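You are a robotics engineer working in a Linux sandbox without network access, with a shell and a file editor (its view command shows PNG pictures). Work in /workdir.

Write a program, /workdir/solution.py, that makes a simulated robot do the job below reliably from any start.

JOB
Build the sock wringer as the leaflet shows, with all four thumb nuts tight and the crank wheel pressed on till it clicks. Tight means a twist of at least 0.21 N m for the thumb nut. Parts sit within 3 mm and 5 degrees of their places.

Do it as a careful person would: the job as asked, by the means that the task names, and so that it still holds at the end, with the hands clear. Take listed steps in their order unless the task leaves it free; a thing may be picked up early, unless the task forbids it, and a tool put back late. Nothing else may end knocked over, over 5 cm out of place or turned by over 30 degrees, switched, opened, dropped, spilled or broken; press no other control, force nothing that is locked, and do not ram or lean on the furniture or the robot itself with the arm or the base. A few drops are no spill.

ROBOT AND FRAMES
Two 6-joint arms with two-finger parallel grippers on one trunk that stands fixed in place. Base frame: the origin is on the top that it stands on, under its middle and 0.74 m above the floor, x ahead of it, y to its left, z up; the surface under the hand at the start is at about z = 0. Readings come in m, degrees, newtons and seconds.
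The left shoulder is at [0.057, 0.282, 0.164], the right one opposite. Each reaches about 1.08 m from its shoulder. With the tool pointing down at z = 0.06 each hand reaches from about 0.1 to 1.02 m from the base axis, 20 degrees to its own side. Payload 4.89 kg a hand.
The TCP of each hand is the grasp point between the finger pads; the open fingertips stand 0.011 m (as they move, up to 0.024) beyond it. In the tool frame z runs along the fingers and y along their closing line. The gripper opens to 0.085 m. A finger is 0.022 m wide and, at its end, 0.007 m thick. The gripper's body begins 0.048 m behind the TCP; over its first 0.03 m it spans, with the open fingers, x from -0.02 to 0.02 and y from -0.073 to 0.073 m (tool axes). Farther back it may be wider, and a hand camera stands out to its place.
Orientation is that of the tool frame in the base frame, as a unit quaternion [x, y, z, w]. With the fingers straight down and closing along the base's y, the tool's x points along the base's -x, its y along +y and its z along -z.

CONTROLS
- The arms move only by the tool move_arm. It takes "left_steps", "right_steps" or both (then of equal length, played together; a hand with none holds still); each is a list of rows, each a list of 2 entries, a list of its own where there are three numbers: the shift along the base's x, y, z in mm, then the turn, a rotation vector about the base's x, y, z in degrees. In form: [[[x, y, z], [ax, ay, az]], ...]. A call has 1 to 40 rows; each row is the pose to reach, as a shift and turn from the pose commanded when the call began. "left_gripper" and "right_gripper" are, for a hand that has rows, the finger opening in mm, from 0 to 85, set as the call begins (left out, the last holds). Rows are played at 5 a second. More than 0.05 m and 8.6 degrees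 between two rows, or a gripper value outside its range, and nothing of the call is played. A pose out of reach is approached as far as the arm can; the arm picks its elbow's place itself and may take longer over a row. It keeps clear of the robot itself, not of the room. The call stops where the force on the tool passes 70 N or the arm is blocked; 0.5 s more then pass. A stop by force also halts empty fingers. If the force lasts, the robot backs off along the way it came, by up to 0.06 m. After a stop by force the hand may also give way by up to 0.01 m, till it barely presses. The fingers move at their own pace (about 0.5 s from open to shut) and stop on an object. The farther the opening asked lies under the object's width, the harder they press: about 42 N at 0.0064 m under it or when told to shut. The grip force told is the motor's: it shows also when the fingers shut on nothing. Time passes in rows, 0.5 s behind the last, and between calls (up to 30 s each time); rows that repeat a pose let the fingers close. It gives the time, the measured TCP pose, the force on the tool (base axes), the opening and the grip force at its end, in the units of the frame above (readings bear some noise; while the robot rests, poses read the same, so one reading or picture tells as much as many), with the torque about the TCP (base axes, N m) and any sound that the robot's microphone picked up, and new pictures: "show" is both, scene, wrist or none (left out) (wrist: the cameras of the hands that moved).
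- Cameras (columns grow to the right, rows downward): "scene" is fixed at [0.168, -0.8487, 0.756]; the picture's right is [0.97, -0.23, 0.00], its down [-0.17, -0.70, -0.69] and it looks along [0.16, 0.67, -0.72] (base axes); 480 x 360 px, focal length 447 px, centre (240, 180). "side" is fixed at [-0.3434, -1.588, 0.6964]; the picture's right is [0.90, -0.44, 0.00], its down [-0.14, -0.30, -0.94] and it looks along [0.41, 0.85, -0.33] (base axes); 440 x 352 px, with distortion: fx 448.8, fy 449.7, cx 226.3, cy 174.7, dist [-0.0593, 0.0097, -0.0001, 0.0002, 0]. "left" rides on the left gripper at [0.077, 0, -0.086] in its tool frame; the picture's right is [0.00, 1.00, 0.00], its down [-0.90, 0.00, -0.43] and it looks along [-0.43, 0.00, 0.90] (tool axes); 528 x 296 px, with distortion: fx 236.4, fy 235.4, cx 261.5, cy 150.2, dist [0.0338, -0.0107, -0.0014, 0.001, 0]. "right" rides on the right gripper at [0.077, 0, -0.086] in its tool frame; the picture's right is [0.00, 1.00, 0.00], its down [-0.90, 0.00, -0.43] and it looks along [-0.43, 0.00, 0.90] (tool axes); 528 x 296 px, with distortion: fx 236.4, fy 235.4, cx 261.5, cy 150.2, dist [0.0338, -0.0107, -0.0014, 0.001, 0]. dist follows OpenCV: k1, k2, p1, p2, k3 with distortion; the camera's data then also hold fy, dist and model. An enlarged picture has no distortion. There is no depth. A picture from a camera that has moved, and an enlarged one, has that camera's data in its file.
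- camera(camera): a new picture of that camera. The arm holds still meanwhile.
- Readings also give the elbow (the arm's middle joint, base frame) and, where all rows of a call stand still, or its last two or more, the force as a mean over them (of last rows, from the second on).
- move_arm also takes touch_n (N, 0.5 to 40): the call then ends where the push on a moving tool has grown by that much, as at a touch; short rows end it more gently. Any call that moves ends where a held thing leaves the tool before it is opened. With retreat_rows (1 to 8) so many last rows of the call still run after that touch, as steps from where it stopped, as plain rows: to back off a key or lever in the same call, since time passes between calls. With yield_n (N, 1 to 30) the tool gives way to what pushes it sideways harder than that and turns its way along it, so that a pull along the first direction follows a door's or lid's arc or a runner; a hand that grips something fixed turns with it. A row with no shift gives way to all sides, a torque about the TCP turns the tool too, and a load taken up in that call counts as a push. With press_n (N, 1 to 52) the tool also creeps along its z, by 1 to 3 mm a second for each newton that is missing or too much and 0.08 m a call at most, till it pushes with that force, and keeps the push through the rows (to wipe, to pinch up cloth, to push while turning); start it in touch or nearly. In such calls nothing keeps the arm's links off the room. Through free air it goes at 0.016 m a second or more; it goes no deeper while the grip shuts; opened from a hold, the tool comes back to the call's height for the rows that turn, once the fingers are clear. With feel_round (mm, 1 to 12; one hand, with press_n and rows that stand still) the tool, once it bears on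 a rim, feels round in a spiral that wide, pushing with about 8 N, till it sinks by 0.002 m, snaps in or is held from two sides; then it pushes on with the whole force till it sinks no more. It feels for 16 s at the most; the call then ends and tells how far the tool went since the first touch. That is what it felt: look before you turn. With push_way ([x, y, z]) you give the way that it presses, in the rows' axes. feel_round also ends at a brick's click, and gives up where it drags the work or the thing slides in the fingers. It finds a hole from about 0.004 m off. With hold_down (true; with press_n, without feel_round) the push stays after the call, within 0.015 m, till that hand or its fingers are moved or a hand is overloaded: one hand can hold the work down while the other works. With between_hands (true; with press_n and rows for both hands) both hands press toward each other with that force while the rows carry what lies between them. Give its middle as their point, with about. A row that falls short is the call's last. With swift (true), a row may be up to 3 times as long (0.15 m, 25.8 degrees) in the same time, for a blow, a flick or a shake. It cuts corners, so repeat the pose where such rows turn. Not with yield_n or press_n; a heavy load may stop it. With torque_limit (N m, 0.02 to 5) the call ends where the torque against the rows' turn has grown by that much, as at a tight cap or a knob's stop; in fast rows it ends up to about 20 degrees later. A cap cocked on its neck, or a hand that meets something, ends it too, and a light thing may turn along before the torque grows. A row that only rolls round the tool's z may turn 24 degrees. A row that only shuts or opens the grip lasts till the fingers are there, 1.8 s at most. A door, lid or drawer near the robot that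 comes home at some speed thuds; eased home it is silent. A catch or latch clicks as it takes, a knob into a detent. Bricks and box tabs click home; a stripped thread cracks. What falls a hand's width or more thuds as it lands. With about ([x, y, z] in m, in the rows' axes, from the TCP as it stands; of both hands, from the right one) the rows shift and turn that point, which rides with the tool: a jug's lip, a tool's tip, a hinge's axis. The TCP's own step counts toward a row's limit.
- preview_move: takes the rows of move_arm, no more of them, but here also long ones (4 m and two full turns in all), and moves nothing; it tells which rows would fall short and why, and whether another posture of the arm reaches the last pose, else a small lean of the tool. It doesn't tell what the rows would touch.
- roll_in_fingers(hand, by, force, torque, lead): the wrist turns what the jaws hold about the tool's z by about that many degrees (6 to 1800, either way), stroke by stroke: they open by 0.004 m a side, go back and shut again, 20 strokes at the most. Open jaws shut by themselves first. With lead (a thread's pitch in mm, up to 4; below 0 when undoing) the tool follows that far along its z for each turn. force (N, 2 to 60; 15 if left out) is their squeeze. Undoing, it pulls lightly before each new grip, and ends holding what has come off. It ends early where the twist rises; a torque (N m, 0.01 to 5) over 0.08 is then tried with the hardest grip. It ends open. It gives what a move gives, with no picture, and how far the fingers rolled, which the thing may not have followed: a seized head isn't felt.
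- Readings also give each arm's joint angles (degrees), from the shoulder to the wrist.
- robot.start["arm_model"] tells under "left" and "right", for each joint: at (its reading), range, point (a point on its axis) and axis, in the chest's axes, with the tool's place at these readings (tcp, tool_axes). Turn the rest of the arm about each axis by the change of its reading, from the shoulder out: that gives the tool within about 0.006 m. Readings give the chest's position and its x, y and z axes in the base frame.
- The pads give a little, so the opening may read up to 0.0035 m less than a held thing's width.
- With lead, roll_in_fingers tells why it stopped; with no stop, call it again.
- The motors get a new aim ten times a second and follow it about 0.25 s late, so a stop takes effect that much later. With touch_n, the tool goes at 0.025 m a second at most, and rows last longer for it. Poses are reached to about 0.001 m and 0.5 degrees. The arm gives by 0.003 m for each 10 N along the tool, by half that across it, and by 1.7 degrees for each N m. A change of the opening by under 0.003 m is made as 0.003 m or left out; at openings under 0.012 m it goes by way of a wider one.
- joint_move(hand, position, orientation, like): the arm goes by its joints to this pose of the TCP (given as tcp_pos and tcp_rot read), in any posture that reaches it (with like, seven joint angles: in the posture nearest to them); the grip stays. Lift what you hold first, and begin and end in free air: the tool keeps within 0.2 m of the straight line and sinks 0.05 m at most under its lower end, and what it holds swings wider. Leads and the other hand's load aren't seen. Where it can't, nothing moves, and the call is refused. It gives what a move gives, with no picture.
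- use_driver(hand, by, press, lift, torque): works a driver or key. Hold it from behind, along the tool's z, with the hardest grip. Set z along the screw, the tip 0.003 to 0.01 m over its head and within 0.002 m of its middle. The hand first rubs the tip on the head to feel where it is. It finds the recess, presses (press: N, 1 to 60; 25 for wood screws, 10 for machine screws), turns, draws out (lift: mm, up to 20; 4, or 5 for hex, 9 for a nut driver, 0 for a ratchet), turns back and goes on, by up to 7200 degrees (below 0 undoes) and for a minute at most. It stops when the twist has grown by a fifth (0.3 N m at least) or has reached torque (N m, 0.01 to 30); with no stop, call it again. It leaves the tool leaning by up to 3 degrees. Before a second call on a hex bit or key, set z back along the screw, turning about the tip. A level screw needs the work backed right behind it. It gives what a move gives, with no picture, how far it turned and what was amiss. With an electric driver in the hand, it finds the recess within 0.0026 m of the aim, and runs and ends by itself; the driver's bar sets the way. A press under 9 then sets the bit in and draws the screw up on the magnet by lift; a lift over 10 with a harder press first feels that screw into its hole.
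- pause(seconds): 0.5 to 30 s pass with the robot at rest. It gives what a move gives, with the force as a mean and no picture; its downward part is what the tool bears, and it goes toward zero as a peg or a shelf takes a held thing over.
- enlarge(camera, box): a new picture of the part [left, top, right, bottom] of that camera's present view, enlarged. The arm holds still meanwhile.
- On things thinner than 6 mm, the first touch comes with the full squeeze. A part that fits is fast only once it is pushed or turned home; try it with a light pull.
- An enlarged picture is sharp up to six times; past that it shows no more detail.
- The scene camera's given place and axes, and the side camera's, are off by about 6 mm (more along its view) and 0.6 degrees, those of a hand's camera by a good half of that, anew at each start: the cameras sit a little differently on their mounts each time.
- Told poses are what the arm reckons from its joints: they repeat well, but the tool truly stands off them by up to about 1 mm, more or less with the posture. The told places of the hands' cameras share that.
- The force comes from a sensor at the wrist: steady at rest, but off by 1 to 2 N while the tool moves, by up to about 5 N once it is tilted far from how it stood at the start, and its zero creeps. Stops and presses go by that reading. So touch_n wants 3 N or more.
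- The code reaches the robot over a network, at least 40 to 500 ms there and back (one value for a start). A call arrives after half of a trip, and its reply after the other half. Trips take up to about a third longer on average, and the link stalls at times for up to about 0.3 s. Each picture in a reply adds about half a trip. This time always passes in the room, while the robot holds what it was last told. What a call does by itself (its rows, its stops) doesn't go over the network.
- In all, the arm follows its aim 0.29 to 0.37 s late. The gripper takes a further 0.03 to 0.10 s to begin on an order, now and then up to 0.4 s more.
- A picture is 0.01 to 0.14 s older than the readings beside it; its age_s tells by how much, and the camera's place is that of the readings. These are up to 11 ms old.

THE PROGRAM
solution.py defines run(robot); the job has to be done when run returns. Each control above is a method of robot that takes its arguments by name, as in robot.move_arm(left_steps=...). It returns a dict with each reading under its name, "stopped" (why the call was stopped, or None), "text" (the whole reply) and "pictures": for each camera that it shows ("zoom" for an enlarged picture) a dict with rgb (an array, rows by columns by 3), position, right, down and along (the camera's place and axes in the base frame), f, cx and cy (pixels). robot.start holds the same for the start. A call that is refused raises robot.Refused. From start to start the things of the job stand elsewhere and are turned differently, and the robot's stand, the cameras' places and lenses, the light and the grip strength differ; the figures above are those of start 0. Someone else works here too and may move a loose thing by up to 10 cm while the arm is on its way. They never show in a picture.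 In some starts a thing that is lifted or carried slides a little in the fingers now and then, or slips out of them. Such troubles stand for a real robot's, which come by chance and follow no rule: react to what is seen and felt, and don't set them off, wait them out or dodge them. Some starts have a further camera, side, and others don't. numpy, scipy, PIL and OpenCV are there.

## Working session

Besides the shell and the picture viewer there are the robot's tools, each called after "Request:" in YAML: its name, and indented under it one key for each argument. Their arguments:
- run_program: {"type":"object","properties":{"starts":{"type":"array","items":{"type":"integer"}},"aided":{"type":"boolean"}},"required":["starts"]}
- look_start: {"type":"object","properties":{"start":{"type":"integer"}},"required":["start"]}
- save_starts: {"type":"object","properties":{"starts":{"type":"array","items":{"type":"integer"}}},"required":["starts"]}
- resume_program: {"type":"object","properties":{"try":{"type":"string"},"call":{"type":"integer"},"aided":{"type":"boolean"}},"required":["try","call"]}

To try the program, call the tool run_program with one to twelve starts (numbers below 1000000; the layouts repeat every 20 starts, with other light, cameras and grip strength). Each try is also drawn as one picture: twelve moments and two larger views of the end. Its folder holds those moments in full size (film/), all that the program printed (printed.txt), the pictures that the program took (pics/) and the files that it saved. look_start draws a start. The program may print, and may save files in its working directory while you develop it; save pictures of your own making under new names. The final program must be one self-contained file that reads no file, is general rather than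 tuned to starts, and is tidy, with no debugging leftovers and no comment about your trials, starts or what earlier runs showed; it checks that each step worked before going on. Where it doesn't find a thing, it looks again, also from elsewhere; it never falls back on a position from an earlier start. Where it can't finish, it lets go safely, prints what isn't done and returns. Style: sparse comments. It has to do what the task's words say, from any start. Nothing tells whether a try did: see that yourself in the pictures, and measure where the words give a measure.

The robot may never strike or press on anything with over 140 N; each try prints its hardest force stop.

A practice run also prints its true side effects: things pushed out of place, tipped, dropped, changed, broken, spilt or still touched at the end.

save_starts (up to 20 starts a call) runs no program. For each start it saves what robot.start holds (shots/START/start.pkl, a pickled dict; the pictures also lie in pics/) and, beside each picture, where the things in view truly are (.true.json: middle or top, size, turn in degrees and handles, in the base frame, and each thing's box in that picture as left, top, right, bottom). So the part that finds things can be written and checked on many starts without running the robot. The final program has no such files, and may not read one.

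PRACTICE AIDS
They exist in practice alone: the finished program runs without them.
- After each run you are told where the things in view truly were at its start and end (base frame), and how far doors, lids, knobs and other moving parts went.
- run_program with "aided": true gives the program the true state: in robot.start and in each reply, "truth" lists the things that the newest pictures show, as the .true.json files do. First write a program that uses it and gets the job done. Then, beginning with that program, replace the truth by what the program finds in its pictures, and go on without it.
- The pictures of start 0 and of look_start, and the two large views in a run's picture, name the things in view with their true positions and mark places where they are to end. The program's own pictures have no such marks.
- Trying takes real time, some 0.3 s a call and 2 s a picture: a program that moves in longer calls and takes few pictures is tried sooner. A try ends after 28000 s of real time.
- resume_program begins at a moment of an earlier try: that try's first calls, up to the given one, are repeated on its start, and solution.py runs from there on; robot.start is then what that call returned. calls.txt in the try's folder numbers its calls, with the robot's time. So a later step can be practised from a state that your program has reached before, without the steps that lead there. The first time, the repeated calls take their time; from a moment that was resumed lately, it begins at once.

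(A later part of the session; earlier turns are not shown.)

```bash
cd /workdir; cat src/h_job.py
```

```text
# ---------------------------------------------------------------- the job

def seats(places, z, R=np.eye(4)):
    return [placed(R, np.array([x, y, z]) * MM) for x, y in places]


def crank_seat(outward):
    """The crank's place, handle down, on the shaft end that points this way."""
    return frame(np.cross(outward, -EZ), outward, (113 * outward + 83 * EZ) * MM)


ENDS = [(-STUD_X, 0), (STUD_X, 0)]
STUDS = [(-STUD_X, -STUD_Y), (STUD_X, STUD_Y), (-STUD_X, STUD_Y), (STUD_X, -STUD_Y)]
ACROSS, ALONG = turn(EZ, 90), turn(EY, 90)
STEPS = [("drip tray", "tray", seats([(0, 0)], 21)),
         ("lower blocks", "block", seats(ENDS, 34.5, ACROSS)),
         ("lower roller", "lower roller", seats([(0, 0)], 46, ALONG)),
         ("upper blocks", "block", seats(ENDS, 71.5, ACROSS)),
         ("drive roller", "drive roller", seats([(0, 0)], 83, ALONG)),
         ("keeper plates", "plate", seats(ENDS, 95, ACROSS)),
         ("springs", "spring", seats(STUDS, 108)),
         ("top bridge", "bridge", seats([(0, 0)], 121)),
         ("thumb nuts", "nut", seats(STUDS, 133.5)),
         ("crank wheel", "crank", [crank_seat(EX), crank_seat(-EX)])]
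# Parts that no stud guides: how high over its seat each gets a last look, and how far it may be off (mm).
UNGUIDED = {"tray": (9, 2.0), "lower roller": (28, 1.2), "drive roller": (28, 1.2)}
THREADED = ("block", "plate", "spring", "bridge")
# How a part may be put down on its way to standing upright; from a slant it tips the rest of the way.
STANCES = {"block": [turn(axis, degrees) for axis in (EX, EY) for degrees in (90, -90)],
           "plate": [turn(EX, 90)], "spring": [turn(EY, 90)],
           "nut": [turn(EY, degrees) @ turn(EZ, spin) for degrees in (105, 60) for spin in range(0, 360, 30)],
           "crank": [turn(EY, degrees) @ turn(EZ, spin) for degrees in (50, 70) for spin in range(0, 360, 45)]}
SLANTS = {"tray": turn(EY, 65), "bridge": turn(EX, 65)}
LEANS = {"lower roller": 40, "drive roller": 40, "nut": 31, "crank": 62}
SQUEEZE = {"tray": 3, "spring": 5.5}
NUT_TORQUE, PLAY = 0.3, 2.5 * MM


def density(part):
    """Pixels to the millimetre for a close view; a finer one would show the nut's knurls and no rim."""
    return 3.0 if part.name == "nut" else float(np.clip(0.16 / part.shape.reach, 2.4, 6))


class Job(Bench):
    """Takes the parts one by one and fits them."""

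    spot, pressed_on = np.array([0.35, 0, 0]), False

    def vacant(self, name, places):
        seated = [t for t in self.things if t.seat is not None]
        if name == "crank":
            shafts = [t.seat[:3, 2] for t in seated if t.name == "drive roller"]
            places = [seat for seat in places if all(seat[:3, 2] @ shaft > 0 for shaft in shafts)]
        return [seat for seat in places if all(distance(seat, t.seat) > 0.005 for t in seated)]

    @property
    def clicked(self):
        return any("click" in sound or "snap" in sound for sound in self.sounds)

    def undone(self):
        return [step for step in STEPS if self.vacant(*step[1:])] + [("crank's click", None, [])] * (not self.pressed_on)

    # -------------------------------------------------------- choosing

    def goals(self, name, places):
        options = [(seat, 0.0) for seat in self.vacant(name, places)]
        if name == "drive roller":
            ways = [places[0], places[0] @ turn(EY, 180)]
            efforts = [min(20.0, self.crank_effort(seat[:3, 2])) for seat in ways]
            options = [(seat, effort - min(efforts)) for seat, effort in zip(ways, efforts)]
        goals = []
        for seat, cost in options:
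            way, rise, lean = -EZ, ABOVE - apply(seat, SHAPES[name].cloud)[:, 2].min(), LEANS.get(name, 16)
            if name == "crank":
                way, rise = -(self.base.pose @ seat)[:3, 2], 0.03
            goals += [Target(self.base.pose @ seat @ same, way, rise, seat @ same, cost, lean) for same in likenesses(name)]
        return goals

    def crank_effort(self, outward):
        """How hard it will be to press the crank onto the finished wringer from this side."""
        things = [t for t in self.things if not t.loose]
        things += [Thing(name, self.base.pose @ seat) for _, name, places in STEPS[:-1] for seat in places]
        seat = crank_seat(outward)
        crank = Thing("crank", self.base.pose @ seat)
        planner, target = Planner(self.arms.values(), crank, things, []), Target(crank.pose, -crank.pose[:3, 2], 0.03, seat)
        usable = [g for g in grasps("crank") if tilt(g.pose) < 62 and tilt(crank.pose @ g.pose) < 47]
        efforts = [planner.putting(arm, crank.pose @ g.pose, g.width, target)[0] + tilt(g.pose) / 30
                   + 3 * (arm is not self.lookers(-1)[0]) for arm in self.arms.values() for g in usable[::2]]
        return planner.pressing()[0] + min(efforts)

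    def stagings(self, part, stances, upright):
        """Targets on free spots, from where the part is taken anew."""
        targets = []
        for (rank, spot), stance in itertools.product(enumerate(self.spots(part)), stances):
            no_gain = angle(stance[2, :3], part.pose[2, :3]) < 25
            if upright or not no_gain or np.linalg.norm(spot - part.pose[:3, 3]) > 0.05:
                for yaw in range(0, 360, 30):
                    T = resting(part.shape, turn(EZ, yaw) @ stance, *spot[:2], self.ground(*spot[:2]))
                    cost = 2.5 + 0.15 * rank + 3 * no_gain * part.setbacks.count("moved")
                    targets.append(Target(T, -EZ, 0.05, cost=cost, onward=upright * (1 if no_gain else 0.3)))
        return targets

    def turn_over(self, part):
        """The first move for a flat part that lies upside down: onto a slant, or to where it can be taken for that."""
        slants, shifts = [], []
        for yaw, x, y, cost in self.beds(part):
            upright, slant, over = (resting(part.shape, turn(EZ, yaw) @ R, x, y, self.ground(x, y))
                                    for R in (np.eye(4), SLANTS[part.name], OVER))
            slants.append(Target(slant, -EZ, 0.05, cost=cost, lean=62, landing=upright))
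            shifts.append(Target(over, -EZ, 0.05, cost=cost, onward=0.5))
        planner = Planner(self.arms.values(), part, self.things, slants)
        return planner.transfer(part.pose, slants) or planner.transfer(part.pose, shifts)

    def choose(self, parts, goals):
        """The part that is easiest to bring to one of the goals, with its first move."""
        name, options = parts[0].name, []
        planners = [Planner(self.arms.values(), part, self.things, goals) for part in parts]
        if self.on_stud(name, parts[0].pose):
            below = [replace(goal, lean=1) for goal in goals if distance(goal.pose, parts[0].pose) < 0.025]
            return parts[0], planners[0].transfer(parts[0].pose, below)
        uprights = [ALONG] if "roller" in name else [same for same in likenesses(name) if same[0, 0] > 0.99]
        for stances in (None, uprights, STANCES.get(name, [])):
            for planner in planners:
                targets = goals if stances is None else self.stagings(planner.part, stances, stances is uprights)
                options.append((planner.part, planner.transfer(planner.part.pose, targets)))
            options = [option for option in options if option[1]]
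            if any(stances is not None or move.cost < 3.5 for _, move in options):
                break
        if not options and name in SLANTS and parts[0].pose[2, 2] < 0.7:
            return parts[0], self.turn_over(parts[0])
        return min(options, key=lambda option: option[1].cost, default=(None, None))

    # -------------------------------------------------------- taking

    def approach(self, part, move, goals):
        """Brings a hand over a part and makes sure of its pose. Gives the move that suits it then."""
        arm, views = move.arm, []
        self.park(arm.other)
        grasp = part.pose @ move.grasp.pose
        over = placed(aligning(grasp[:3, 2], -EZ) @ grasp, grasp[:3, 3] + max(0.13, move.lift + 0.03) * EZ)
        for T in sorted([over @ shift(y=side * 0.08) for side in (1, -1)], key=lambda T: distance(T, arm.pose)):
            if not views:
                with suppress(Blocked):
                    self.travel(arm, T, move.opening, [grasp])
                    views.append(arm.look(part.corners(0.008), density(part)))
        for _ in range(4):
            grasp = part.pose @ move.grasp.pose
            self.travel(arm, grasp @ shift(z=-HOVER), move.opening, [grasp])
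            if self.over_base(part):
                self.sight_base([arm.look(self.base.corners(0.005), 2.4)])
            views.append(arm.look(part.corners(0.008), density(part)))
            if not self.inspect(part, views):
                self.things.remove(part)
                arm.failed.append(grasp)
                raise Failure(f"the {part.name} is not where it was")
            for _ in range(10):
                _, move = self.choose([part], goals)
                if move is None or move.arm is not arm:
                    return None
                grasp = part.pose @ move.grasp.pose
                if twist(grasp, arm.pose) > 40 or arm.reaches(grasp):
                    break
                arm.failed.append(grasp)
            if distance(grasp @ shift(z=-HOVER), arm.pose) < 0.03 and twist(grasp, arm.pose) < 16:
                return move
        return None

    def take(self, part, move):
        arm, grasp, width = move.arm, part.pose @ move.grasp.pose, move.grasp.width
        arm.failed.append(grasp)
        arm.go(grasp @ shift(z=-HOVER), move.opening)
        arm.align(grasp @ shift(z=-0.045))
        if arm.probe(0.045 * grasp[:3, 2], 7, 4 * MM):
            if distance(arm.pose, grasp) > 2 * MM:
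                arm.withdraw(move.opening, 0.08)
                raise Failure(f"the hand met something on its way to the {part.name}")
            arm.go(arm.pose @ shift(z=-0.7 * MM))
        arm.grip(width - SQUEEZE.get(part.name, 8) * MM)
        if abs(arm.opening - width + MM) > 3.5 * MM:
            arm.withdraw(move.opening)
            raise Failure(f"the {part.name} was not gripped")
        arm.failed.pop()
        arm.held, arm.hold, arm.taken = part, inv(arm.pose) @ part.pose, (arm.aim, move)

    def lift(self, move):
        arm, lifted = move.arm, moved(move.arm.aim, LIFT * EZ)
        if move.lift <= LIFT and not self.over_base(arm.held):
            arm.follow([lifted, lifted @ shift(z=-0.045)], speed=0.4)
        elif arm.probe(move.lift * EZ, 12, 3 * MM):
            raise Failure(f"the {arm.held.name} is stuck")

    def check_hold(self, arm):
        """Measures how the part sits in the fingers, for it may have slid."""
        part, tool = arm.held, arm.pose
        view = arm.look(part.corners(0.01), 1.5 * density(part))
        if not arm.holding:
            raise Failure(f"the {part.name} slipped out of the fingers")
        best = fit(part.shape, part.pose, [view], (), (1.2, 0.7, 0.5), stiffness((0.3, 0.3, 0.15), (0.2, 0.5, 0.2), tool))
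        least = best.support + 0.1
        for down, degrees in itertools.product((0, 0.004, 0.008), (0, -7, 7)):
            start = nudged(part.pose, np.r_[-down * EZ, np.radians(degrees) * tool[:3, 1]])
            slid = fit(part.shape, start, [view], prior=stiffness((1.5, 0.3, 4), (0.3, 6, 0.3), tool))
            if slid.support > least:
                best, least = slid, slid.support
        if best.support < 0.15 or distance(best.pose, part.pose) > 0.008 or twist(best.pose, part.pose) > 12:
            raise Failure(f"the {part.name} has slid too far in the fingers")
        part.pose, arm.hold = best.pose, inv(tool) @ best.pose

    # -------------------------------------------------------- putting

    def aim_at(self, arm, target, short):
        """Measures the hold and the base, and lines the part up `short` metres before its target."""
        self.check_hold(arm)
        if target.final:
            self.sight_base([arm.look(self.base.corners(0.005), 2.4)])
            target.pose = self.base.pose @ target.seat
        arm.align(moved(target.pose @ inv(arm.hold), -short * target.way))

    @staticmethod
    def left_to_go(arm, target):
        return float((target.pose - arm.held.pose)[:3, 3] @ target.way)

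    def put(self, move):
        """Carries the held part to its target and lets go of it there."""
        arm, part, target = move.arm, move.arm.held, move.target
        seat_it = {"nut": self.perch, "crank": self.slip_on}.get(part.name, self.thread)
        if part.name in UNGUIDED or not target.final:
            seat_it = self.lay
        T = target.pose @ inv(arm.hold)
        self.travel(arm, moved(T, -target.rise * target.way), then=[T])
        for _ in range(3):
            self.aim_at(arm, target, target.rise)
            if seat_it(move):
                break
            arm.go(moved(arm.aim, (self.left_to_go(arm, target) - target.rise) * target.way), speed=0.3)
        else:
            raise Failure(f"the {part.name} did not go into its place")
        arm.failed, arm.other.failed = [], []
        if self.on_stud(part.name, part.pose):
            part.pose = shift(*part.pose[:3, 3])
            return self.tighten(move) if tilt(arm.pose) < 4 else arm.withdraw(move.release)
        arm.withdraw(move.release)
        part.pose, part.seat = levelled(part.name, target.pose if target.landing is None else target.landing), target.seat
        if not target.final:
            part.setbacks.append("moved")
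        else:
            view = arm.look(part.corners(0.02), density(part))
            if part.name in UNGUIDED:
                self.sight_base([view])
            self.verify(part, [view])

    def lay(self, move):
        arm, target = move.arm, move.target
        short = UNGUIDED[arm.held.name][0] * MM if target.final else 0.008
        if not arm.probe((self.left_to_go(arm, target) - short) * target.way, 10, 4 * MM):
            if target.final:
                self.aim_at(arm, target, short)
            arm.probe((short + 0.003) * target.way, 4)
        return self.left_to_go(arm, target) < (2 if target.final else 5) * MM

    def thread(self, move):
        """Lowers a part over its studs, feeling round wherever it catches."""
        arm, target = move.arm, move.target
        for yaw in (0, 0, 0, 0.7, -1.4):
            if yaw:
                arm.go(placed(turn(EZ, yaw) @ arm.aim, arm.aim[:3, 3] + MM * EZ))
            arm.probe((self.left_to_go(arm, target) - (move.drop or -0.003)) * target.way, 5, 3 * MM)
            if self.left_to_go(arm, target) > move.drop + 2.5 * MM:
                on_tips = apply(arm.held.pose, arm.held.shape.cloud)[:, 2].min() > (LEDGE + 4) * MM
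                arm.press(target.way, 7, feel_round=4 if on_tips else 2)
            if self.left_to_go(arm, target) <= move.drop + 2.5 * MM:
                return True
        return False

    def perch(self, move):
        """Sets a nut over the tip of its stud, down to the thread."""
        arm, target = move.arm, move.target
        arm.probe((self.left_to_go(arm, target) - 0.002) * target.way, 4, 1.5 * MM)
        arm.press(target.way, 5, feel_round=3)
        return 3.5 * MM < self.left_to_go(arm, target) < 7.5 * MM and self.on_stud("nut", arm.held.pose)

    def tighten(self, move):
        """Turns a nut down its stud till it is tight. One that jams on the way is undone again."""
        arm, target, part, wide = move.arm, move.target, move.arm.held, move.grasp.width + 2 * MM
        left, axis = self.left_to_go(arm, target), part.pose[:2, 3]
        for _ in range(6):
            degrees, tight = arm.roll(1800, NUT_TORQUE)
            left -= degrees / 360 * MM
            if tight or arm.opening < wide:
                break
            upright = aligning(part.pose[:3, 2], EZ) @ part.pose
            arm.align(placed(upright, (*axis, target.pose[2, 3] + max(left, 0))) @ inv(arm.hold))
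        if tight and left > 2.5 * MM:
            for _ in range(4):
                if arm.opening > wide:
                    arm.roll(-1800, 1.5 * NUT_TORQUE)
        arm.withdraw(move.release)
        if not tight or left > 2.5 * MM:
            raise Failure("the nut did not run down its thread")
        part.pose, part.seat = self.base.pose @ target.seat, target.seat

    def slip_on(self, move):
        """Slides the crank onto the shaft as far as it goes freely."""
        arm, target = move.arm, move.target
        self.sounds.clear()
        for _ in range(3):
            arm.probe((self.left_to_go(arm, target) + 0.004) * target.way, 6, 1.5 * MM)
            if self.left_to_go(arm, target) < 3 * MM:
                return True
            arm.press(target.way, 8, feel_round=4)
        return False

    def steady(self, arm, T):
        """Takes hold of the wringer by the bridge's handle."""
        self.travel(arm, T @ shift(z=-0.06), 0.03, [T])
        arm.engaged = True
        if arm.probe(0.06 * T[:3, 2], 8, 4 * MM) and distance(arm.pose, T) > 0.005:
            raise Failure("the hand met something on its way to the bridge")
        arm.grip(0)

    def press_crank(self):
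        """Presses on the wheel's face till it clicks, while the other hand holds the wringer."""
        crank = self.named("crank")[0]
        self.spot = crank.pose[:3, 3]
        _, arm, press, grasp, hold = Planner(self.arms.values(), crank, self.things, []).pressing()
        if arm is None:
            raise Failure("no way to press the crank was found")
        way = -crank.pose[:3, 2]
        self.steady(arm.other, hold)
        self.travel(arm, moved(press, -0.01 * way) @ shift(z=-0.06), PRESS_OPENING, [press])
        arm.engaged = True
        if arm.probe(0.06 * press[:3, 2], 8, 4 * MM):
            raise Failure("the hand met something on its way to the crank")
        if not arm.probe(0.022 * way, 6):
            self.things.remove(crank)
            raise Failure("the crank is off its shaft")
        arm.press(way, 30)
        for force in (45, 52, 52, 52):
            if not self.clicked and distance(arm.pose, press) < 0.018:
                arm.press(way, force)
        slid = (arm.pose - press)[:3, 3] * (1, 1, 0)
        self.move_base(moved(self.base.pose, slid - PLAY * way))
        arm.go(moved(arm.aim, -0.024 * way), speed=0.15)
        arm.align(moved(press, slid - 0.01 * way))
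        if not self.clicked:
            raise Failure("the crank did not click")
        self.centre_roller(arm, moved(grasp, slid), way)
        self.pressed_on = True
        arm.other.withdraw(0.03, 0.06)

    def centre_roller(self, arm, grasp, way):
        """The press has pushed the drive roller to the end of its play: draws it back by the wheel."""
        arm.grip(0.068)
        if arm.probe((grasp - arm.aim)[:3, 3], 6, 3 * MM) and distance(arm.pose, grasp) > 3 * MM:
            raise Failure("the hand met something on its way to the crank's rim")
        arm.grip(0.05)
        arm.go(arm.pose)
        middle, left = moved(arm.pose, -PLAY * way), PLAY
        for _ in range(3):
            if left > 0.8 * MM:
                arm.probe(-left * way, 8, 0.6 * MM)
                left = (arm.pose - middle)[:3, 3] @ way
        arm.withdraw(0.068)
        if left > 1.8 * MM:
            raise Failure("the drive roller did not slide back")

    def verify(self, part, views):
        """Checks that a part sits in its seat; if not, it counts as loose again."""
        others = self.others(part)
        fitted = refine(KINDS[part.name], part.pose, views, others, thorough=True)
        off = np.abs((fitted.pose - part.pose)[:3, 3] @ self.base.pose[:3, :3]) / MM
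        lean = 90 - abs(90 - angle(fitted.pose[:3, 2], part.pose[:3, 2]))
        slack = 1 + 0.3 * part.setbacks.count("seat")
        if part.name in UNGUIDED:
            wrong = off[0] > UNGUIDED[part.name][1] * slack or off[1] > 2.5 or off[2] > 3 or lean > 2 * slack
        else:
            wrong = off.max() > (12 if part.name == "crank" else 5) * slack
        if wrong and fitted.support > max(0.55, judge(part.shape, part.pose, views, others).support + 0.08):
            part.pose, part.seat = levelled(part.name, fitted.pose), None
            part.setbacks.append("seat")
        elif part.name == "tray" and faced("tray", fitted.pose, views, others)[2, 2] < 0:
            part.pose, part.seat = part.pose @ OVER, None

    # -------------------------------------------------------- setbacks

    def put_back(self, arm):
        """Empties a hand: what it still holds goes back to where it was taken."""
        part, (origin, move) = arm.held, arm.taken
        if arm.holding and self.on_stud(part.name, part.pose):
            return arm.withdraw(move.opening, 0.07)
        with suppress(Failure):
            if arm.holding and np.linalg.norm((arm.pose - origin)[:2, 3]) > 0.002:
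                self.travel(arm, moved(origin, max(move.lift, 0.04) * EZ))
        with suppress(Failure):
            if arm.holding:
                arm.probe((origin[2, 3] - arm.aim[2, 3] - 0.003) * EZ, 5, 3 * MM)
        if not arm.holding:
            self.things.remove(part)
        self.spot = part.pose[:3, 3]
        arm.withdraw(move.opening, 0.07)

    def free_hands(self):
        for arm in self.arms.values():
            with suppress(Failure):
                if arm.engaged:
                    arm.withdraw(max(arm.opening, 0.03), 0.06)
        for arm in self.arms.values():
            with suppress(Failure):
                if arm.held:
                    self.put_back(arm)

    def recover(self):
        """Empties the hands, then looks over the wringer and the spot where something went wrong."""
        self.free_hands()
        for view in self.look_over(self.base.pose[:3, 3]):
            self.find_base(view)
        with suppress(Failure):
            self.examine(self.spot)
        if self.missing():
            self.update(self.look_over(self.spot))

    def hunt(self, name):
        """Looks for a part all over the table, and then more closely on the wringer and the boards."""
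        self.search([name], STATIONS)
        places = [apply(t.pose, (x, 0, 0)) for t in self.things for x in (0.07, -0.07) if t is self.base or t.name in BOARDS]
        for point in sorted(places, key=lambda point: np.linalg.norm(point - self.spot)):
            with suppress(Failure):
                if name in self.missing():
                    self.examine(point)
        self.search([name], FURTHER)

    def adopt(self, name, places):
        """A part that has slid down its studs by itself counts as fitted."""
        for part, goal in itertools.product(self.named(name), self.goals(name, places)):
            if part.loose and distance(part.pose, goal.pose) < 3.5 * MM and twist(part.pose, goal.pose) < 12:
                part.pose, part.seat = goal.pose, goal.seat
                return True
        return False

    def advance(self, name, places):
        """Takes one part a move further."""
        if name in self.missing():
            self.hunt(name)
        if name in THREADED and self.adopt(name, places):
            return
        parts, goals = [t for t in self.named(name) if t.loose], self.goals(name, places)
        if not parts:
            raise Stop(f"no {name} was found")
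        parts = [t for t in parts if self.on_stud(name, t.pose)] or [t for t in parts if self.over_base(t)] or parts
        part, move = self.choose(parts, goals)
        self.spot = (part or parts[0]).pose[:3, 3]
        if move is None:
            raise Failure(f"no way to take the {name} was found")
        arm = move.arm
        try:
            move = self.approach(part, move, goals)
            if move:
                self.take(part, move)
                if self.on_stud(name, part.pose):
                    return self.tighten(move)
                self.lift(move)
                self.put(move)
        except Blocked:
            part.setbacks.append(arm)
            raise

    def build(self):
        self.survey()
        tries = collections.Counter()
        while self.undone():
            title, name, places = self.undone()[0]
            tries[title] += 1
            if tries[title] > 8 + 5 * len(places):
                raise Stop(f"the {title} could not be fitted")
            try:
                self.advance(name, places) if name else self.press_crank()
            except Failure as trouble:
                print(f"Setback with the {title}: {trouble}.")
                self.recover()

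    def finish(self):
        self.free_hands()
        for arm in self.arms.values():
            with suppress(Failure):
                self.park(arm)


def run(robot):
    job = Job(robot)
    try:
        job.build()
        print("The wringer is built: four nuts are tight and the crank has clicked.")
    except (Failure, Stop) as trouble:
        print(f"Stopped: {trouble}. Not done: {', '.join(step[0] for step in job.undone())}.")
    job.finish()
```

```bash
cd /workdir; cat src/g_bench.py; cat src/f_plan.py
```

```text
# ---------------------------------------------------------------- the table and what lies on it

TABLE = np.array([(-0.1, -0.7), (0.62, 0.7)])
TABLE_TOP = np.column_stack([TABLE, (0.005, 0.04)])
FAR_SIDE = np.array([(0.5, -0.3), (0.75, 0.3)])
STATIONS = [(0.42, -0.4), (0.33, -0.1), (0.42, 0.22), (0.19, 0.17)]
FURTHER = [(0.16, 0.0), (0.19, -0.25), (0.3, 0.5), (0.25, -0.55), (0.45, 0.02)]


def believed(fitted, name):
    if name in FIXTURES:
        return fitted.support > 0.3 and fitted.score > 0.62
    return fitted.support > 0.42 and fitted.score > 0.8


class Bench:
    """What is known of the things on the table, and the looking that keeps it true."""

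    def __init__(self, robot):
        readings, self.sounds = dict(robot.start), set()
        self.arms = {name: Arm(robot, name, readings, self.sounds) for name in ("right", "left")}
        self.arms["right"].other, self.arms["left"].other = self.arms["left"], self.arms["right"]
        self.things = []

    def named(self, name):
        return [t for t in self.things if t.name == name]

    @property
    def base(self):
        return self.named("base")[0]

    def others(self, *without):
        return [(t.shape, t.pose) for t in self.things if t not in without]

    def ground(self, x, y, inset=0.0):
        spots, boards = np.stack([x, y, 0 * x], -1), [t for t in self.things if t.name in BOARDS]
        within = [(np.abs(apply(inv(t.pose), spots)) < t.shape.high - inset)[..., :2].all(-1) for t in boards]
        return BOARD * MM * np.any(within, 0)

    def missing(self):
        return [name for name, kind in KINDS.items() if len(self.named(name)) < kind.count]

    def travel(self, arm, T, opening=None, then=()):
        """Takes a hand to a pose, with the other arm clear of that and of the poses that come then."""
        goal, other = arm.joints(T), arm.other
        if goal is None:
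            raise Blocked("a pose is out of reach")
        obstacles, speed = Obstacles([t for t in self.things if t is not arm.held]), 0.7 if arm.held else 1.0
        needed = [arm.links(q) for q in map(arm.joints, [T, *then]) if q is not None]
        stands = [other.angles] + ([] if other.held or other.engaged else PARKS)
        stands = [(i, q) for i, q in enumerate(stands) if all(clear_of_arm(links, other.links(q)) for links in needed)]
        here = arm.joints(arm.pose)
        here, now = arm.angles if here is None else here, other.links(other.angles)
        # The other arm stays, or steps aside at once, or only after this one has drawn back.
        for tries, wait, (moves, stand) in itertools.product((0, 80), (here, PARKS[0]), stands):
            if wait is not here and not moves:
                continue
            legs = [(arm, here, wait, now, opening)] * (wait is not here)
            legs += [(other, other.angles, stand, arm.links(wait), None)] * (moves > 0)
            legs += [(arm, wait, goal, other.links(stand), opening)]
            paths = list(itertools.takewhile(bool, (route(*leg, obstacles, tries) for leg in legs)))
            if len(paths) == len(legs):
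                for (mover, *_, width), path in zip(legs, paths):
                    mover.follow(path, width, speed)
                return
        raise Blocked("no clear way was found")

    def park(self, arm):
        if not any(np.abs(arm.angles - park).max() < 3 for park in PARKS):
            self.travel(arm, arm.tool(PARKS[0]))

    def hover(self, arm, eye, sight=-EZ):
        """Brings a hand's camera to a place from where it has a free view along `sight`."""
        R = aligning(-EZ, sight) @ turn(EY, 12) @ DOWN
        self.park(arm.other)
        self.travel(arm, moved(R, eye - apply(R, arm.camera[:3, 3])), 0.085)

    def lookers(self, y):
        """The arms whose cameras are not dazzled, the one on this side first."""
        arms = sorted(self.arms.values(), key=lambda arm: -arm.side * y)
        return [arm for arm in arms if not arm.dazzled] or arms

    def look_round(self, box):
        """Views of a box from several sides, all by one hand."""
        middle = box.mean(0)
        for arm in self.lookers(middle[1]):
            views = []
            for offset in np.array([(-0.13, 0, 0.33), (-0.02, 0.13, 0.33), (0.09, 0, 0.34), (-0.02, -0.13, 0.33)]):
                with suppress(Blocked):
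                    self.hover(arm, middle + offset, -offset)
                    views.append(arm.look(list(itertools.product(*box.T)), 1.9))
            if len(views) > 1:
                return views
        raise Blocked("no hand gets a view")

    def overviews(self, stations, z=0.45, ahead=0.45, density=1.55):
        """Wide views from high over the stations, or from as near to them as a hand gets."""
        views = []
        for station in stations:
            for arm in self.lookers(station[1]):
                out = station - arm.shoulder[:2]
                x, y = arm.shoulder[:2] + out * min(1.0, 0.6 / np.linalg.norm(out))
                with suppress(Blocked):
                    self.hover(arm, (x, y, z))
                    view = arm.look([(x + a * z, y + b * z, 0) for a in (-0.33, ahead) for b in (-0.93, 0.93)], density)
                    arm.dazzled = bool((view.rgb.min(-1) > 245).mean() > 0.35)
                    if arm.other.dazzled or not arm.dazzled:
                        views.append(view)
                        break
        return views

    def find(self, names, views, region=TABLE):
        """Adds the things of these kinds that the views show and that are not yet known."""
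        for name in [name for name in names if region is FAR_SIDE or name != "leaflet"]:
            count = KINDS[name].count - len(self.named(name))
            ground = (lambda x, y: 0.0) if name in FIXTURES else self.ground
            for found in detect(name, views, region, ground, self.others(), count) if count else ():
                if believed(found, name):
                    self.things.append(Thing(name, self.settled(name, found, views, self.others())))

    def sort_boards(self, views):
        """The two boards differ only a little in length, so both ways to name them are weighed."""
        boards = [t for t in self.things if t.name in BOARDS]
        options = [[(name, refine(KINDS[name], t.pose, views, self.others(*boards))) for name, t in zip(names, boards)]
                   for names in (BOARDS, BOARDS[::-1])]
        for thing, (name, fitted) in zip(boards, max(options, key=lambda option: sum(f.support for _, f in option))):
            thing.name, thing.pose = name, fitted.pose

    def find_anyhow(self, views, box):
        """Adds the missing parts that lie within a box, at whatever height and slant."""
        for name in [name for name in self.missing() if name not in FIXTURES]:
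            while views and name in self.missing():
                found = locate(KINDS[name], views, box, self.others())
                if not believed(found, name) or found.support < 0.5:
                    break
                if name in FACES and found.pose[2, 2] < 0:
                    found.pose = found.pose @ OVER  # only a close look tells which side is up
                self.things.append(Thing(name, self.settled(name, found, views, self.others())))

    def settled(self, name, fitted, views, others):
        """A fitted pose, kept above the ground, and laid flat on it if the views bear that out as well."""
        shape, T = SHAPES[name], fitted.pose
        views = showing(views, T, shape)
        if self.on_stud(name, T):
            return shift(*T[:3, 3])
        if name in FIXTURES or not views:
            return T
        sight = sum(unit(v.eye - T[:3, 3]) for v in views)
        if KINDS[name].round and abs(T[2, 2]) < 0.7:
            up = unit(EZ - T[2, 2] * T[:3, 2])
        else:
            k = np.argmax(np.abs(T[2, :3]))
            up = T[:3, k] * np.sign(T[2, k])
        flat = resting(shape, aligning(up, EZ) @ T, *T[:2, 3], self.ground(*T[:2, 3]))
        sunk = flat[2, 3] - T[2, 3]
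        if angle(up, EZ) < 15 and sunk > -0.012:
            flat = fit(shape, moved(flat, sight * (1, 1, 0) * sunk / sight[2]), views, others, (2, 1.2, 0.7, 0.5), FLAT)
            if flat.support > 0.85 * fitted.support or angle(up, EZ) < 2.5 and abs(sunk) < 2 * MM:
                T = flat.pose
        x, y, z = apply(T, shape.cloud).T
        return levelled(name, moved(T, sight / sight[2] * max(0.0, (self.ground(x, y, 0.004) - z).max())))

    def calibrate(self, arm):
        arm.go(placed(arm.pose, (*arm.pose[:2, 3], max(0.38, arm.pose[2, 3]))), 0.085)
        for park in PARKS:
            if arm.calibrate():
                return
            with suppress(Blocked):
                self.travel(arm, arm.tool(park))
        raise Failure(f"the {arm.name} camera does not show the fingers")

    def survey(self):
        for arm in self.arms.values():
            self.calibrate(arm)
        for station in ((0.5, -0.05), (0.45, -0.15), (0.52, 0.05)):
            self.things = []
            self.find(["leaflet"], self.overviews([station], 0.55, 1, 0.5), FAR_SIDE)
            views = self.overviews(STATIONS)
            self.find(FIXTURES, views)
            self.sort_boards(views)
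            self.find(self.missing(), views)
            self.find_anyhow([v for v in views if v.eye[1] < 0], np.minimum(TABLE_TOP, (1, 0.05, 1)))
            self.find_anyhow([v for v in views if v.eye[1] > 0], np.maximum(TABLE_TOP, (-1, 0, 0)))
            self.search(self.missing(), FURTHER)
            if self.named("base") and self.named("leaflet"):
                return
        raise Failure("the base and the leaflet were not found")

    def search(self, names, stations):
        """Looks from one station after another till no thing of these kinds is missing."""
        for station in stations:
            if set(names) & set(self.missing()):
                views = self.overviews([station])
                self.update(views)
                self.find_anyhow(views, TABLE_TOP)

    def examine(self, point):
        """Looks at a spot from several sides and finds all that lies there anew."""
        box = point * (1, 1, 0) + [(-0.12, -0.12, 0), (0.12, 0.12, 0.16)]
        views = self.look_round(box)
        if np.linalg.norm(point[:2] - self.base.pose[:2, 3]) < 0.15:
            self.sight_base(views)
        self.update(views)
        self.find_anyhow(views, box)

    def update(self, views):
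        """Forgets the loose things that the views show to be gone, and finds them anew."""
        for thing in [t for t in self.things if t.loose and not any(t is arm.held for arm in self.arms.values())]:
            kind, others = KINDS[thing.name], self.others(thing)
            clear = [v for v in views if self.in_sight(thing, v)]
            if clear:
                fitted = refine(kind, thing.pose, clear, others)
                if fitted.support < 0.6:
                    fitted = refine(kind, thing.pose, clear, others, thorough=True)
                if not believed(fitted, thing.name):
                    self.things.remove(thing)
                elif judge(kind.shape, thing.pose, clear, others).support < 0.8 * fitted.support:
                    thing.pose = self.settled(thing.name, fitted, clear, others)
        self.find([name for name in self.missing() if name not in FIXTURES], views)

    def in_sight(self, thing, view):
        faces = view.faces(thing.shape, thing.pose)
        seen = view.inside(view.project(faces)) & view.unhidden(faces, self.others(thing))
        return len(faces) > 0 and seen.mean() > 0.8 and angle(view.eye - thing.pose[:3, 3], EZ) < 50

    def inspect(self, part, views):
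        """Fits a loose part to close views. Tells whether it is still there."""
        kind, others = KINDS[part.name], self.others(part)
        fitted = refine(kind, part.pose, views, others, thorough=True)
        if fitted.support < 0.7:
            box = part.pose[:3, 3] + np.array([[-0.025], [0.025]])
            fitted = max(fitted, locate(kind, views, box, others), key=lambda f: f.score)
        if part.name in FACES:
            fitted = refine(kind, faced(part.name, fitted.pose, views, others), views, others)
        T = self.settled(part.name, fitted, views, others)
        # The newest view is the one that the hand goes in from, so it has the last word.
        last = max((fit(kind.shape, T, views[-1:], others, (4, 2.5, 1.5, 1, 0.6)[first:], stiffness((spread, spread, 0.03), 0.03))
                    for first, spread in ((2, 1), (0, 3))), key=lambda f: f.support)
        # Glare can hide a part's colour, so clear edges alone will do.
        there = any(f.support > 0.55 or believed(rate(kind, f, views[-1:], others), part.name)
                    for f in (last, judge(kind.shape, fitted.pose, views[-1:], others)))
        if there:
            part.pose = placed(T, last.pose[:3, 3]) if last.support > 0.42 else T
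        return there

    def move_base(self, T):
        self.base.pose = T
        for thing in self.things:
            if thing.seat is not None:
                thing.pose = T @ thing.seat

    def over_base(self, part):
        return (np.abs(apply(inv(self.base.pose), part.pose[:3, 3])) < self.base.shape.high + 0.005)[:2].all()

    def on_stud(self, name, T):
        """Whether this is a nut that sits on a stud. Its thread may have caught, so it must not be lifted."""
        if name != "nut" or not self.named("base"):
            return False
        x, y, z = np.abs(apply(inv(self.base.pose), T[:3, 3])) / MM
        return np.hypot(x - STUD_X, y - STUD_Y) < 7 and abs(z - STUD_TOP) < 10

    def stack(self):
        """The base with the parts that have no play on it as one shape, and all else."""
        members = [t for t in self.things if t.seat is not None and t.name in ("block", "plate", "bridge")]
        group = Group([(self.base.shape, np.eye(4))] + [(t.shape, t.seat) for t in members])
        return group, self.others(self.base, *members)

    def sight_base(self, views):
        """Trims the base's pose by the views, or finds that it has been pushed a little."""
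        (shape, others), start = self.stack(), moved(self.base.pose, -self.base.pose[2, 3] * EZ)
        fitted = fit(shape, start, views, others, (2.5, 1.5, 1, 0.7, 0.5), stiffness((0.9, 0.9, 0.3), (0.05, 0.05, 0.3)))
        if fitted.support < 0.6:
            pushed = fit(shape, start, views, others, (7, 5, 3, 2, 1.2, 0.7, 0.5), FLAT)
            fitted = pushed if pushed.support > fitted.support + 0.12 else fitted
        if fitted.support < 0.33:
            raise Failure("the base is not where it was")
        self.move_base(placed(turn(EZ, heading(fitted.pose[:3, 0])), fitted.pose[:3, 3]))

    def find_base(self, view):
        """Finds the base again, with what is on it, near where it stood."""
        old, shape = self.base.pose, self.stack()[0]
        region = old[:2, 3] + np.array([[-0.13], [0.13]])
        hints = sorted(search(KINDS["base"], view, region, lambda x, y: 0.0, ()), key=lambda hint: -hint[0])
< truncated lines 285-409 >
...g, width, -np.cross(EX, closing), around, (6, 1, -2), 0.6 + abs(x) / 50)
                     for x in (0, -22, 22) for closing, width in ((EY, 18), (EZ, 37))]
    elif name == "plate":
        families = [((0, 0, 0), EY, 18, -EZ, (0, 180), (3, 1), 0, True), ((0, 0, 0), EX, 80, -EZ, (0, 180), (3, 1), 0.2, True),
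                    ((0, 0, 0), EX, 80, -EZ, around, (2, -2, -5), 1), ((0, 0, 0), EZ, 10, EY, around, (5, 1), 1)]
        families += [((x, 0, 0), EY, 18, -EZ, around, (2.5, -1), 1) for x in (-25, 25)]
    elif name == "spring":
        families = [((0, 0, 0), closing, 18, -EZ, around, (5, 1), 0, True) for closing in radial]
        families += [((0, 0, 0), closing, 18, -EZ, around, (-1.5, -3), 0.6) for closing in radial]
        families += [((0, 0, 0), EZ, 16, EX, around, (5, 1), 1)]
    elif name == "nut":
        families = [((0, 0, 2.5), closing, 27.6, -EZ, around, (6, 2.5), 0, True) for closing in radial]
        families += [((0, 0, 2.5), closing, 27.6, -EZ, range(30, 345, 15), (-0.5, -3.5), 0.7) for closing in radial]
        families += [((0, 0, 0), EZ, 15, EX, around, (3,), 1)]
    elif name == "crank":
        families = [((0, 0, 0), closing, 54, -EZ, around, (8, 4), 0, True) for closing in radial]
    elif name == "tray":
        families = [((x, 0, 0), EY, 56, -face * EZ, (0, -15, 15), (3, 1, -0.5), abs(x) / 40, face > 0)
                    for x in (0, -20, 20, -40, 40) for face in (1, -1)]
        families += [((end * 40, 0, 3.5 - 11 * np.sin(np.radians(slant))), EY, 56, EZ, [-end * slant], (0, -4), 1)
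                     for end in (-1, 1) for slant in (55, 60, 65)]
    elif name == "bridge":
        families = [((x, 0, 17), EY, 16, -EZ, (0, -15, 15), (10, 7), abs(x) / 30, True) for x in (0, -20, 20)]
        families += [((x, 0, 0), EY, 22, EZ, (0, -15, 15), (6, 3), abs(x) / 30) for x in (0, -20, 20)]
        families += [((x, side * 28, 0), EX, 18, EZ, side * np.arange(45, 150, 5), (6, 1), 1)
                     for x in (-STUD_X, STUD_X) for side in (-1, 1)]
    else:
        tilts = [side + lean for side in (0, 180) for lean in (0, 12, -12, 24, -24)]
        families = [((0, 0, 0), closing, 36, np.cross(closing, EZ), tilts, (10, 6), 0, True) for closing in radial]
    return [grasp for family in families for grasp in grasp_family(*family)]


def levelled(name, T):
    """The same pose, with a round part turned about its axis till its y is level."""
    if not KINDS[name].round:
        return T
    axis = T[:3, 2]
    return frame(np.cross(EZ, axis) if abs(axis[2]) < 0.998 else EY, axis, T[:3, 3])


@functools.cache
def likenesses(name):
    """The turns that leave a part looking the same."""
    step = 7.5 if "roller" in name else 15 if KINDS[name].round else 360 if name == "crank" else 180
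    spins = [turn(EZ, a) for a in np.arange(0, 360, step)]
    flips = (0, 180) if name in ("plate", "spring", "lower roller") else (0,)
    return [spin @ turn(EX, flip) for spin in spins for flip in flips]


@dataclass
class Target:
    """Where a part is put: it comes in along `way`, from `rise` metres before. A seat is in the base's frame.
    The tool leans by `lean` degrees at most, and `onward` weighs the cost of the move that has to follow.
    A flat part that is stood on a slant tips over into `landing`."""
    pose: np.ndarray
    way: np.ndarray
    rise: float
    seat: np.ndarray = None
    cost: float = 0.0
    lean: float = 50.0
    onward: float = 0.0
    landing: np.ndarray = None

    @property
    def final(self):
        return self.seat is not None


@dataclass
class Move:
    arm: Arm
    grasp: Grasp
    opening: float
    lift: float
    target: Target
    drop: float
    release: float
    cost: float


HOVER, LIFT, ABOVE, PRESS_OPENING = 0.1, 0.025, (STUD_TOP + 12) * MM, 0.032


def crowding(gap):
    return 0.3 * max(0.0, 4 - gap / MM) ** 1.5 if gap > 0.9 * MM else np.inf


def openings(width):
    return [(min(85, round(width / MM) + extra), cost) for extra, cost in ((12, 0), (6, 0.5))][:1 + (width < 0.075)]


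def remembered(method):
    """Keeps a planner's results; poses count as equal when they are within rounding."""
    @functools.wraps(method)
    def lookup(self, *arguments):
        key = method.__name__, *[(a.round(5) + 0.0).tobytes() if isinstance(a, np.ndarray) else a for a in arguments]
        if key not in self.memory:
            self.memory[key] = method(self, *arguments)
        return self.memory[key]
    return lookup


class Planner:
    """Finds how one part gets to its targets, if need be by way of a free spot and a new grasp."""

    def __init__(self, arms, part, things, goals):
        self.arms, self.part, self.goals = arms, part, goals
        self.obstacles = Obstacles([t for t in things if t is not part])
        self.base = next(t for t in things if t.name == "base")
        self.memory = {}

    @remembered
    def lift(self, start):
        """How far the part goes straight up at first: from the base, till it is over the studs."""
        cloud = apply(inv(self.base.pose) @ start, self.part.shape.cloud)
        inside = (np.abs(cloud[:, :2]) < self.base.shape.high[:2] - 0.008).all(1).any()
        return max(LIFT, inside * (ABOVE - cloud[:, 2].min()))

    @remembered
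    def reach(self, arm, T):
        """The cost of an arm's posture at a tool pose."""
        q = arm.joints(T)
        alike = [U for U in arm.failed if distance(T, U) < 0.015 and angle(T[:3, 2], U[:3, 2]) < 3]
        if q is None or any(twist(T, U) < 3 for U in alike):
            return np.inf
        links = arm.links(q)
        cramp = max(0.0, -body_gap(links))
        if cramp > 0.028 or not self.obstacles.clear_of(links):
            return np.inf
        yielding = next((min(i, 1) for i, park in enumerate(PARKS) if clear_of_arm(links, arm.other.links(park))), np.inf)
        strain = 0.02 * max(0, abs(q[5]) - 155) + 0.01 * max(0, q[2] - 140) + 0.01 * max(0, q[0] - 55)
        return strain + 0.001 * abs(q[5]) + 70 * cramp + 0.5 * yielding + len(alike)

    @remembered
    def sweep(self, T, opening, way, length):
        """The hand's least gap as it backs away from a pose against `way`."""
        gap = 1.0
        for back in np.linspace(0, length, int(length / 0.018) + 1 + (length > 0)):
            gap = min(gap, self.obstacles.gap(hand_shape(opening), moved(T, -back * way), 0.005))
            if gap < 0:
                break
        return gap

    @remembered
    def fits_part(self, grasp_pose, opening):
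        return hand_shape(opening).depth(apply(inv(grasp_pose), self.part.shape.cloud)).min() > 1.2 * MM

    @remembered
    def picking(self, arm, T, grasp, lift):
        """Cost and opening for taking the part at a tool pose."""
        cost = self.reach(arm, T)
        if cost < np.inf:
            cost += self.reach(arm, T @ shift(z=-HOVER)) + self.reach(arm, moved(T, lift * EZ))
        best = np.inf, 0
        if cost < np.inf:
            for opening, extra in openings(grasp.width):
                if extra + cost < best[0] and self.fits_part(grasp.pose, opening):
                    gap = self.sweep(T, opening, T[:3, 2], HOVER)
                    if gap > 0:
                        gap = min(gap, self.sweep(T, round(grasp.width / MM), -EZ, lift * (tilt(T) > 5)))
                    best = min(best, (cost + extra + crowding(gap + MM * (gap > 0.9 * MM)), opening))
        return best[0], best[1] * MM

    def putting(self, arm, T, width, target):
        """Cost, height of letting go and opening for putting the part down at a tool pose."""
        best = np.inf, 0, 0
        for drop in (0, 0.004, 0.007, 0.01) if target.final and self.part.name == "plate" else (0,):
            U = moved(T, -drop * target.way)
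            cost = 80 * drop + self.reach(arm, U)
            if cost < best[0]:
                cost += self.reach(arm, moved(T, -target.rise * target.way)) + self.reach(arm, U @ shift(z=-HOVER))
            if cost < best[0]:
                gap = self.sweep(U, round(width / MM), target.way, target.rise)
                for opening, extra in openings(width) if gap > 0 else ():
                    least = min(gap, self.sweep(U, opening, U[:3, 2], 0.06))
                    best = min(best, (cost + 0.3 * extra + crowding(least + MM * (least > 0.9 * MM)), drop, opening))
        return best[0], best[1], best[2] * MM

    def pressing(self):
        """Cost and arm for the crank, its tool poses for pressing on the face and for holding the rim, and the other hand's."""
        options, way = [], -self.part.pose[:3, 2]
        for arm, roll, slant, flip in itertools.product(self.arms, (0, -20, 20), (30, 45, 60, 72), (0, 180)):
            centre = self.part.pose @ turn(EZ, roll) @ turn(EY, -slant) @ frame(EY, -EZ)
            press = moved(centre @ shift(x=-0.01, z=-fingertip(PRESS_OPENING)) @ turn(EZ, flip), -0.006 * way)
            grasp = centre @ shift(z=0.006 - fingertip(0.054)) @ turn(EZ, flip)
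            cost = sum(self.reach(arm, T) for T in (press, moved(grasp, 0.01 * way), press @ shift(z=-HOVER)))
            if cost < np.inf:
                cost += crowding(self.sweep(grasp, 68, grasp[:3, 2], HOVER)) + abs(roll) / 40 + abs(slant - 50) / 50
                options.append((cost + twist(press, arm.pose) / 400, arm, press, grasp))
        for cost, arm, press, grasp in sorted(options, key=lambda option: option[0]):
            hold = self.steadying(arm, grasp)
            if hold is not None and cost < np.inf:
                return cost, arm, press, grasp, hold
        return np.inf, None, None, None, None

    def steadying(self, arm, T):
        """A tool pose in which the other hand holds the wringer by its handle while this one works at T."""
        working = [arm.links(arm.joints(U)) for U in (T, T @ shift(z=-HOVER))]
        options = []
        for x, flip, lean in itertools.product((-30, 0, 30), (1, -1), (0, -15, 15)):
            U = self.base.pose @ shift(x * MM, 0, (HANDLE_FOOT + 2) * MM) @ turn(EY, lean) @ frame(flip * EY, -EZ)
            poses = [U @ shift(z=-fingertip(0.016) - back) for back in (0, 0.06)]
            cost = sum(self.reach(arm.other, V) for V in poses) + abs(lean) / 10
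            if cost < np.inf:
                room = min(gaps(arm.other.links(arm.other.joints(V))[2:], links).min() for V in poses for links in working)
                if room > 0.05:
                    options.append((cost - 10 * min(room, 0.1) + abs(x) / 100, poses[0]))
        return min(options, key=lambda option: option[0], default=(0, None))[1]

    def transfer(self, start, targets):
        """The cheapest move from a pose to one of the targets."""
        options = [g for g in grasps(self.part.name) if tilt(start @ g.pose) < 62]
        if not options or not targets:
            return None
        heights = np.array([t.pose[2, :3] for t in targets]) @ np.array([g.pose[:3, 2] for g in options]).T
        leans = np.degrees(np.arccos(np.clip(-heights, -1, 1)))
        first = np.array([tilt(start @ g.pose) for g in options])
        bounds = ((leans / 45) ** 2 + 0.01 * leans + (first / 45) ** 2 + 0.01 * first
                  + [g.cost for g in options] + np.array([[t.cost] for t in targets]))
        bounds[leans > np.array([[t.lean] for t in targets])] = np.inf
        bounds[np.outer([t.final for t in targets], [not g.firm for g in options])] = np.inf
        best, least, lift = None, np.inf, self.lift(start)
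        for index in np.argsort(bounds, axis=None, kind="stable"):
            i, j = np.unravel_index(index, bounds.shape)
            if bounds[i, j] >= 0.85 * least - 0.2:
                break
            target, grasp = targets[i], options[j]
            for arm in self.arms:
                cost, opening = self.picking(arm, start @ grasp.pose, grasp, lift)
                cost += bounds[i, j] + 0.001 * twist(start, target.pose) + 1.5 * self.part.setbacks.count(arm)
                cost += 5 * max(0.0, 0.02 - arm.side * start[1, 3])
                cost += 5 * max(0.0, -0.1 - arm.side * target.pose[1, 3]) + arm.dazzled * (20 if target.final else 5)
                if cost < least and target.onward:
                    cost += target.onward * self.onward(levelled(self.part.name, target.pose))
                if cost < least:
                    extra, drop, release = self.putting(arm, target.pose @ grasp.pose, grasp.width, target)
                    if cost + extra < least:
                        best, least = Move(arm, grasp, opening, lift, target, drop, release, cost + extra), cost + extra
        return best

    @remembered
    def onward(self, start):
        move = self.transfer(start, self.goals)
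        return move.cost if move else np.inf


def route(arm, start, goal, other, opening, obstacles, tries):
    """Tool poses of a clear way between two sets of joint angles, the other arm's links standing as given.
    Besides the plain ways it tries so many random detours, and lets those pass closer to the other arm."""
    hand = hand_shape(round((arm.opening if opening is None else opening) / MM))

    def gap(T):
        return min(obstacles.gap(hand, T), obstacles.gap(arm.held.shape, T @ arm.hold) if arm.held else 1)

    def leg(a, b):
        path = []
        for t in np.linspace(0, 1, int(np.abs((b - a) / (3, 3, 3, 4, 4, 7)).max()) + 2)[1:]:
            q = a + t * (b - a)
            links, T = arm.links(q), arm.tool(q)
            near_start = np.abs(q - start).max() < 8
            if gap(T) < margin or not (near_start or body_gap(links) > cramp and clear_of_arm(links, other, room)
                                       and obstacles.clear_of(links)):
                return None
            path.append(T)
        return path

    def raised(q, height):
        T = arm.tool(q)
        up = arm.joints(placed(T, (*T[:2, 3], max(T[2, 3], height))))
        return q if up is None else up

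    if gap(arm.tool(goal)) < MM:
        return None
    margin = min(0.017, gap(arm.tool(start)) - 2 * MM, 0.8 * gap(arm.tool(goal)))
    cramp = min(0.0, body_gap(arm.links(start)), body_gap(arm.links(goal))) - MM
    room, random = 0.025 if tries else 0.04, np.random.default_rng(0)
    ways = [[]] + [[raised(start, z), raised(goal, z)] for z in (0.19, 0.24, 0.3, 0.38)]
    for z, swing in itertools.product((0, 0.25), (15, 40, -20)):
        over = np.array([swing, -5, 105, 100, 90, (start[5] + goal[5]) / 2])
        ways.append([raised(start, z), over, raised(goal, z)])
    for share in np.linspace(0.1, 1, tries):
        detours = [arm.joints(arm.tool(q + share * random.normal(size=6) * (30, 25, 25, 25, 15, 25))) for q in (start, goal)]
        ways.append([q for q in detours if q is not None])
    for way in ways:
        stops, path = [start, *way, goal], []
        for a, b in zip(stops, stops[1:]):
            part = leg(a, b)
            if part is None:
                break
            path += part
        else:
            return path
    return None
```

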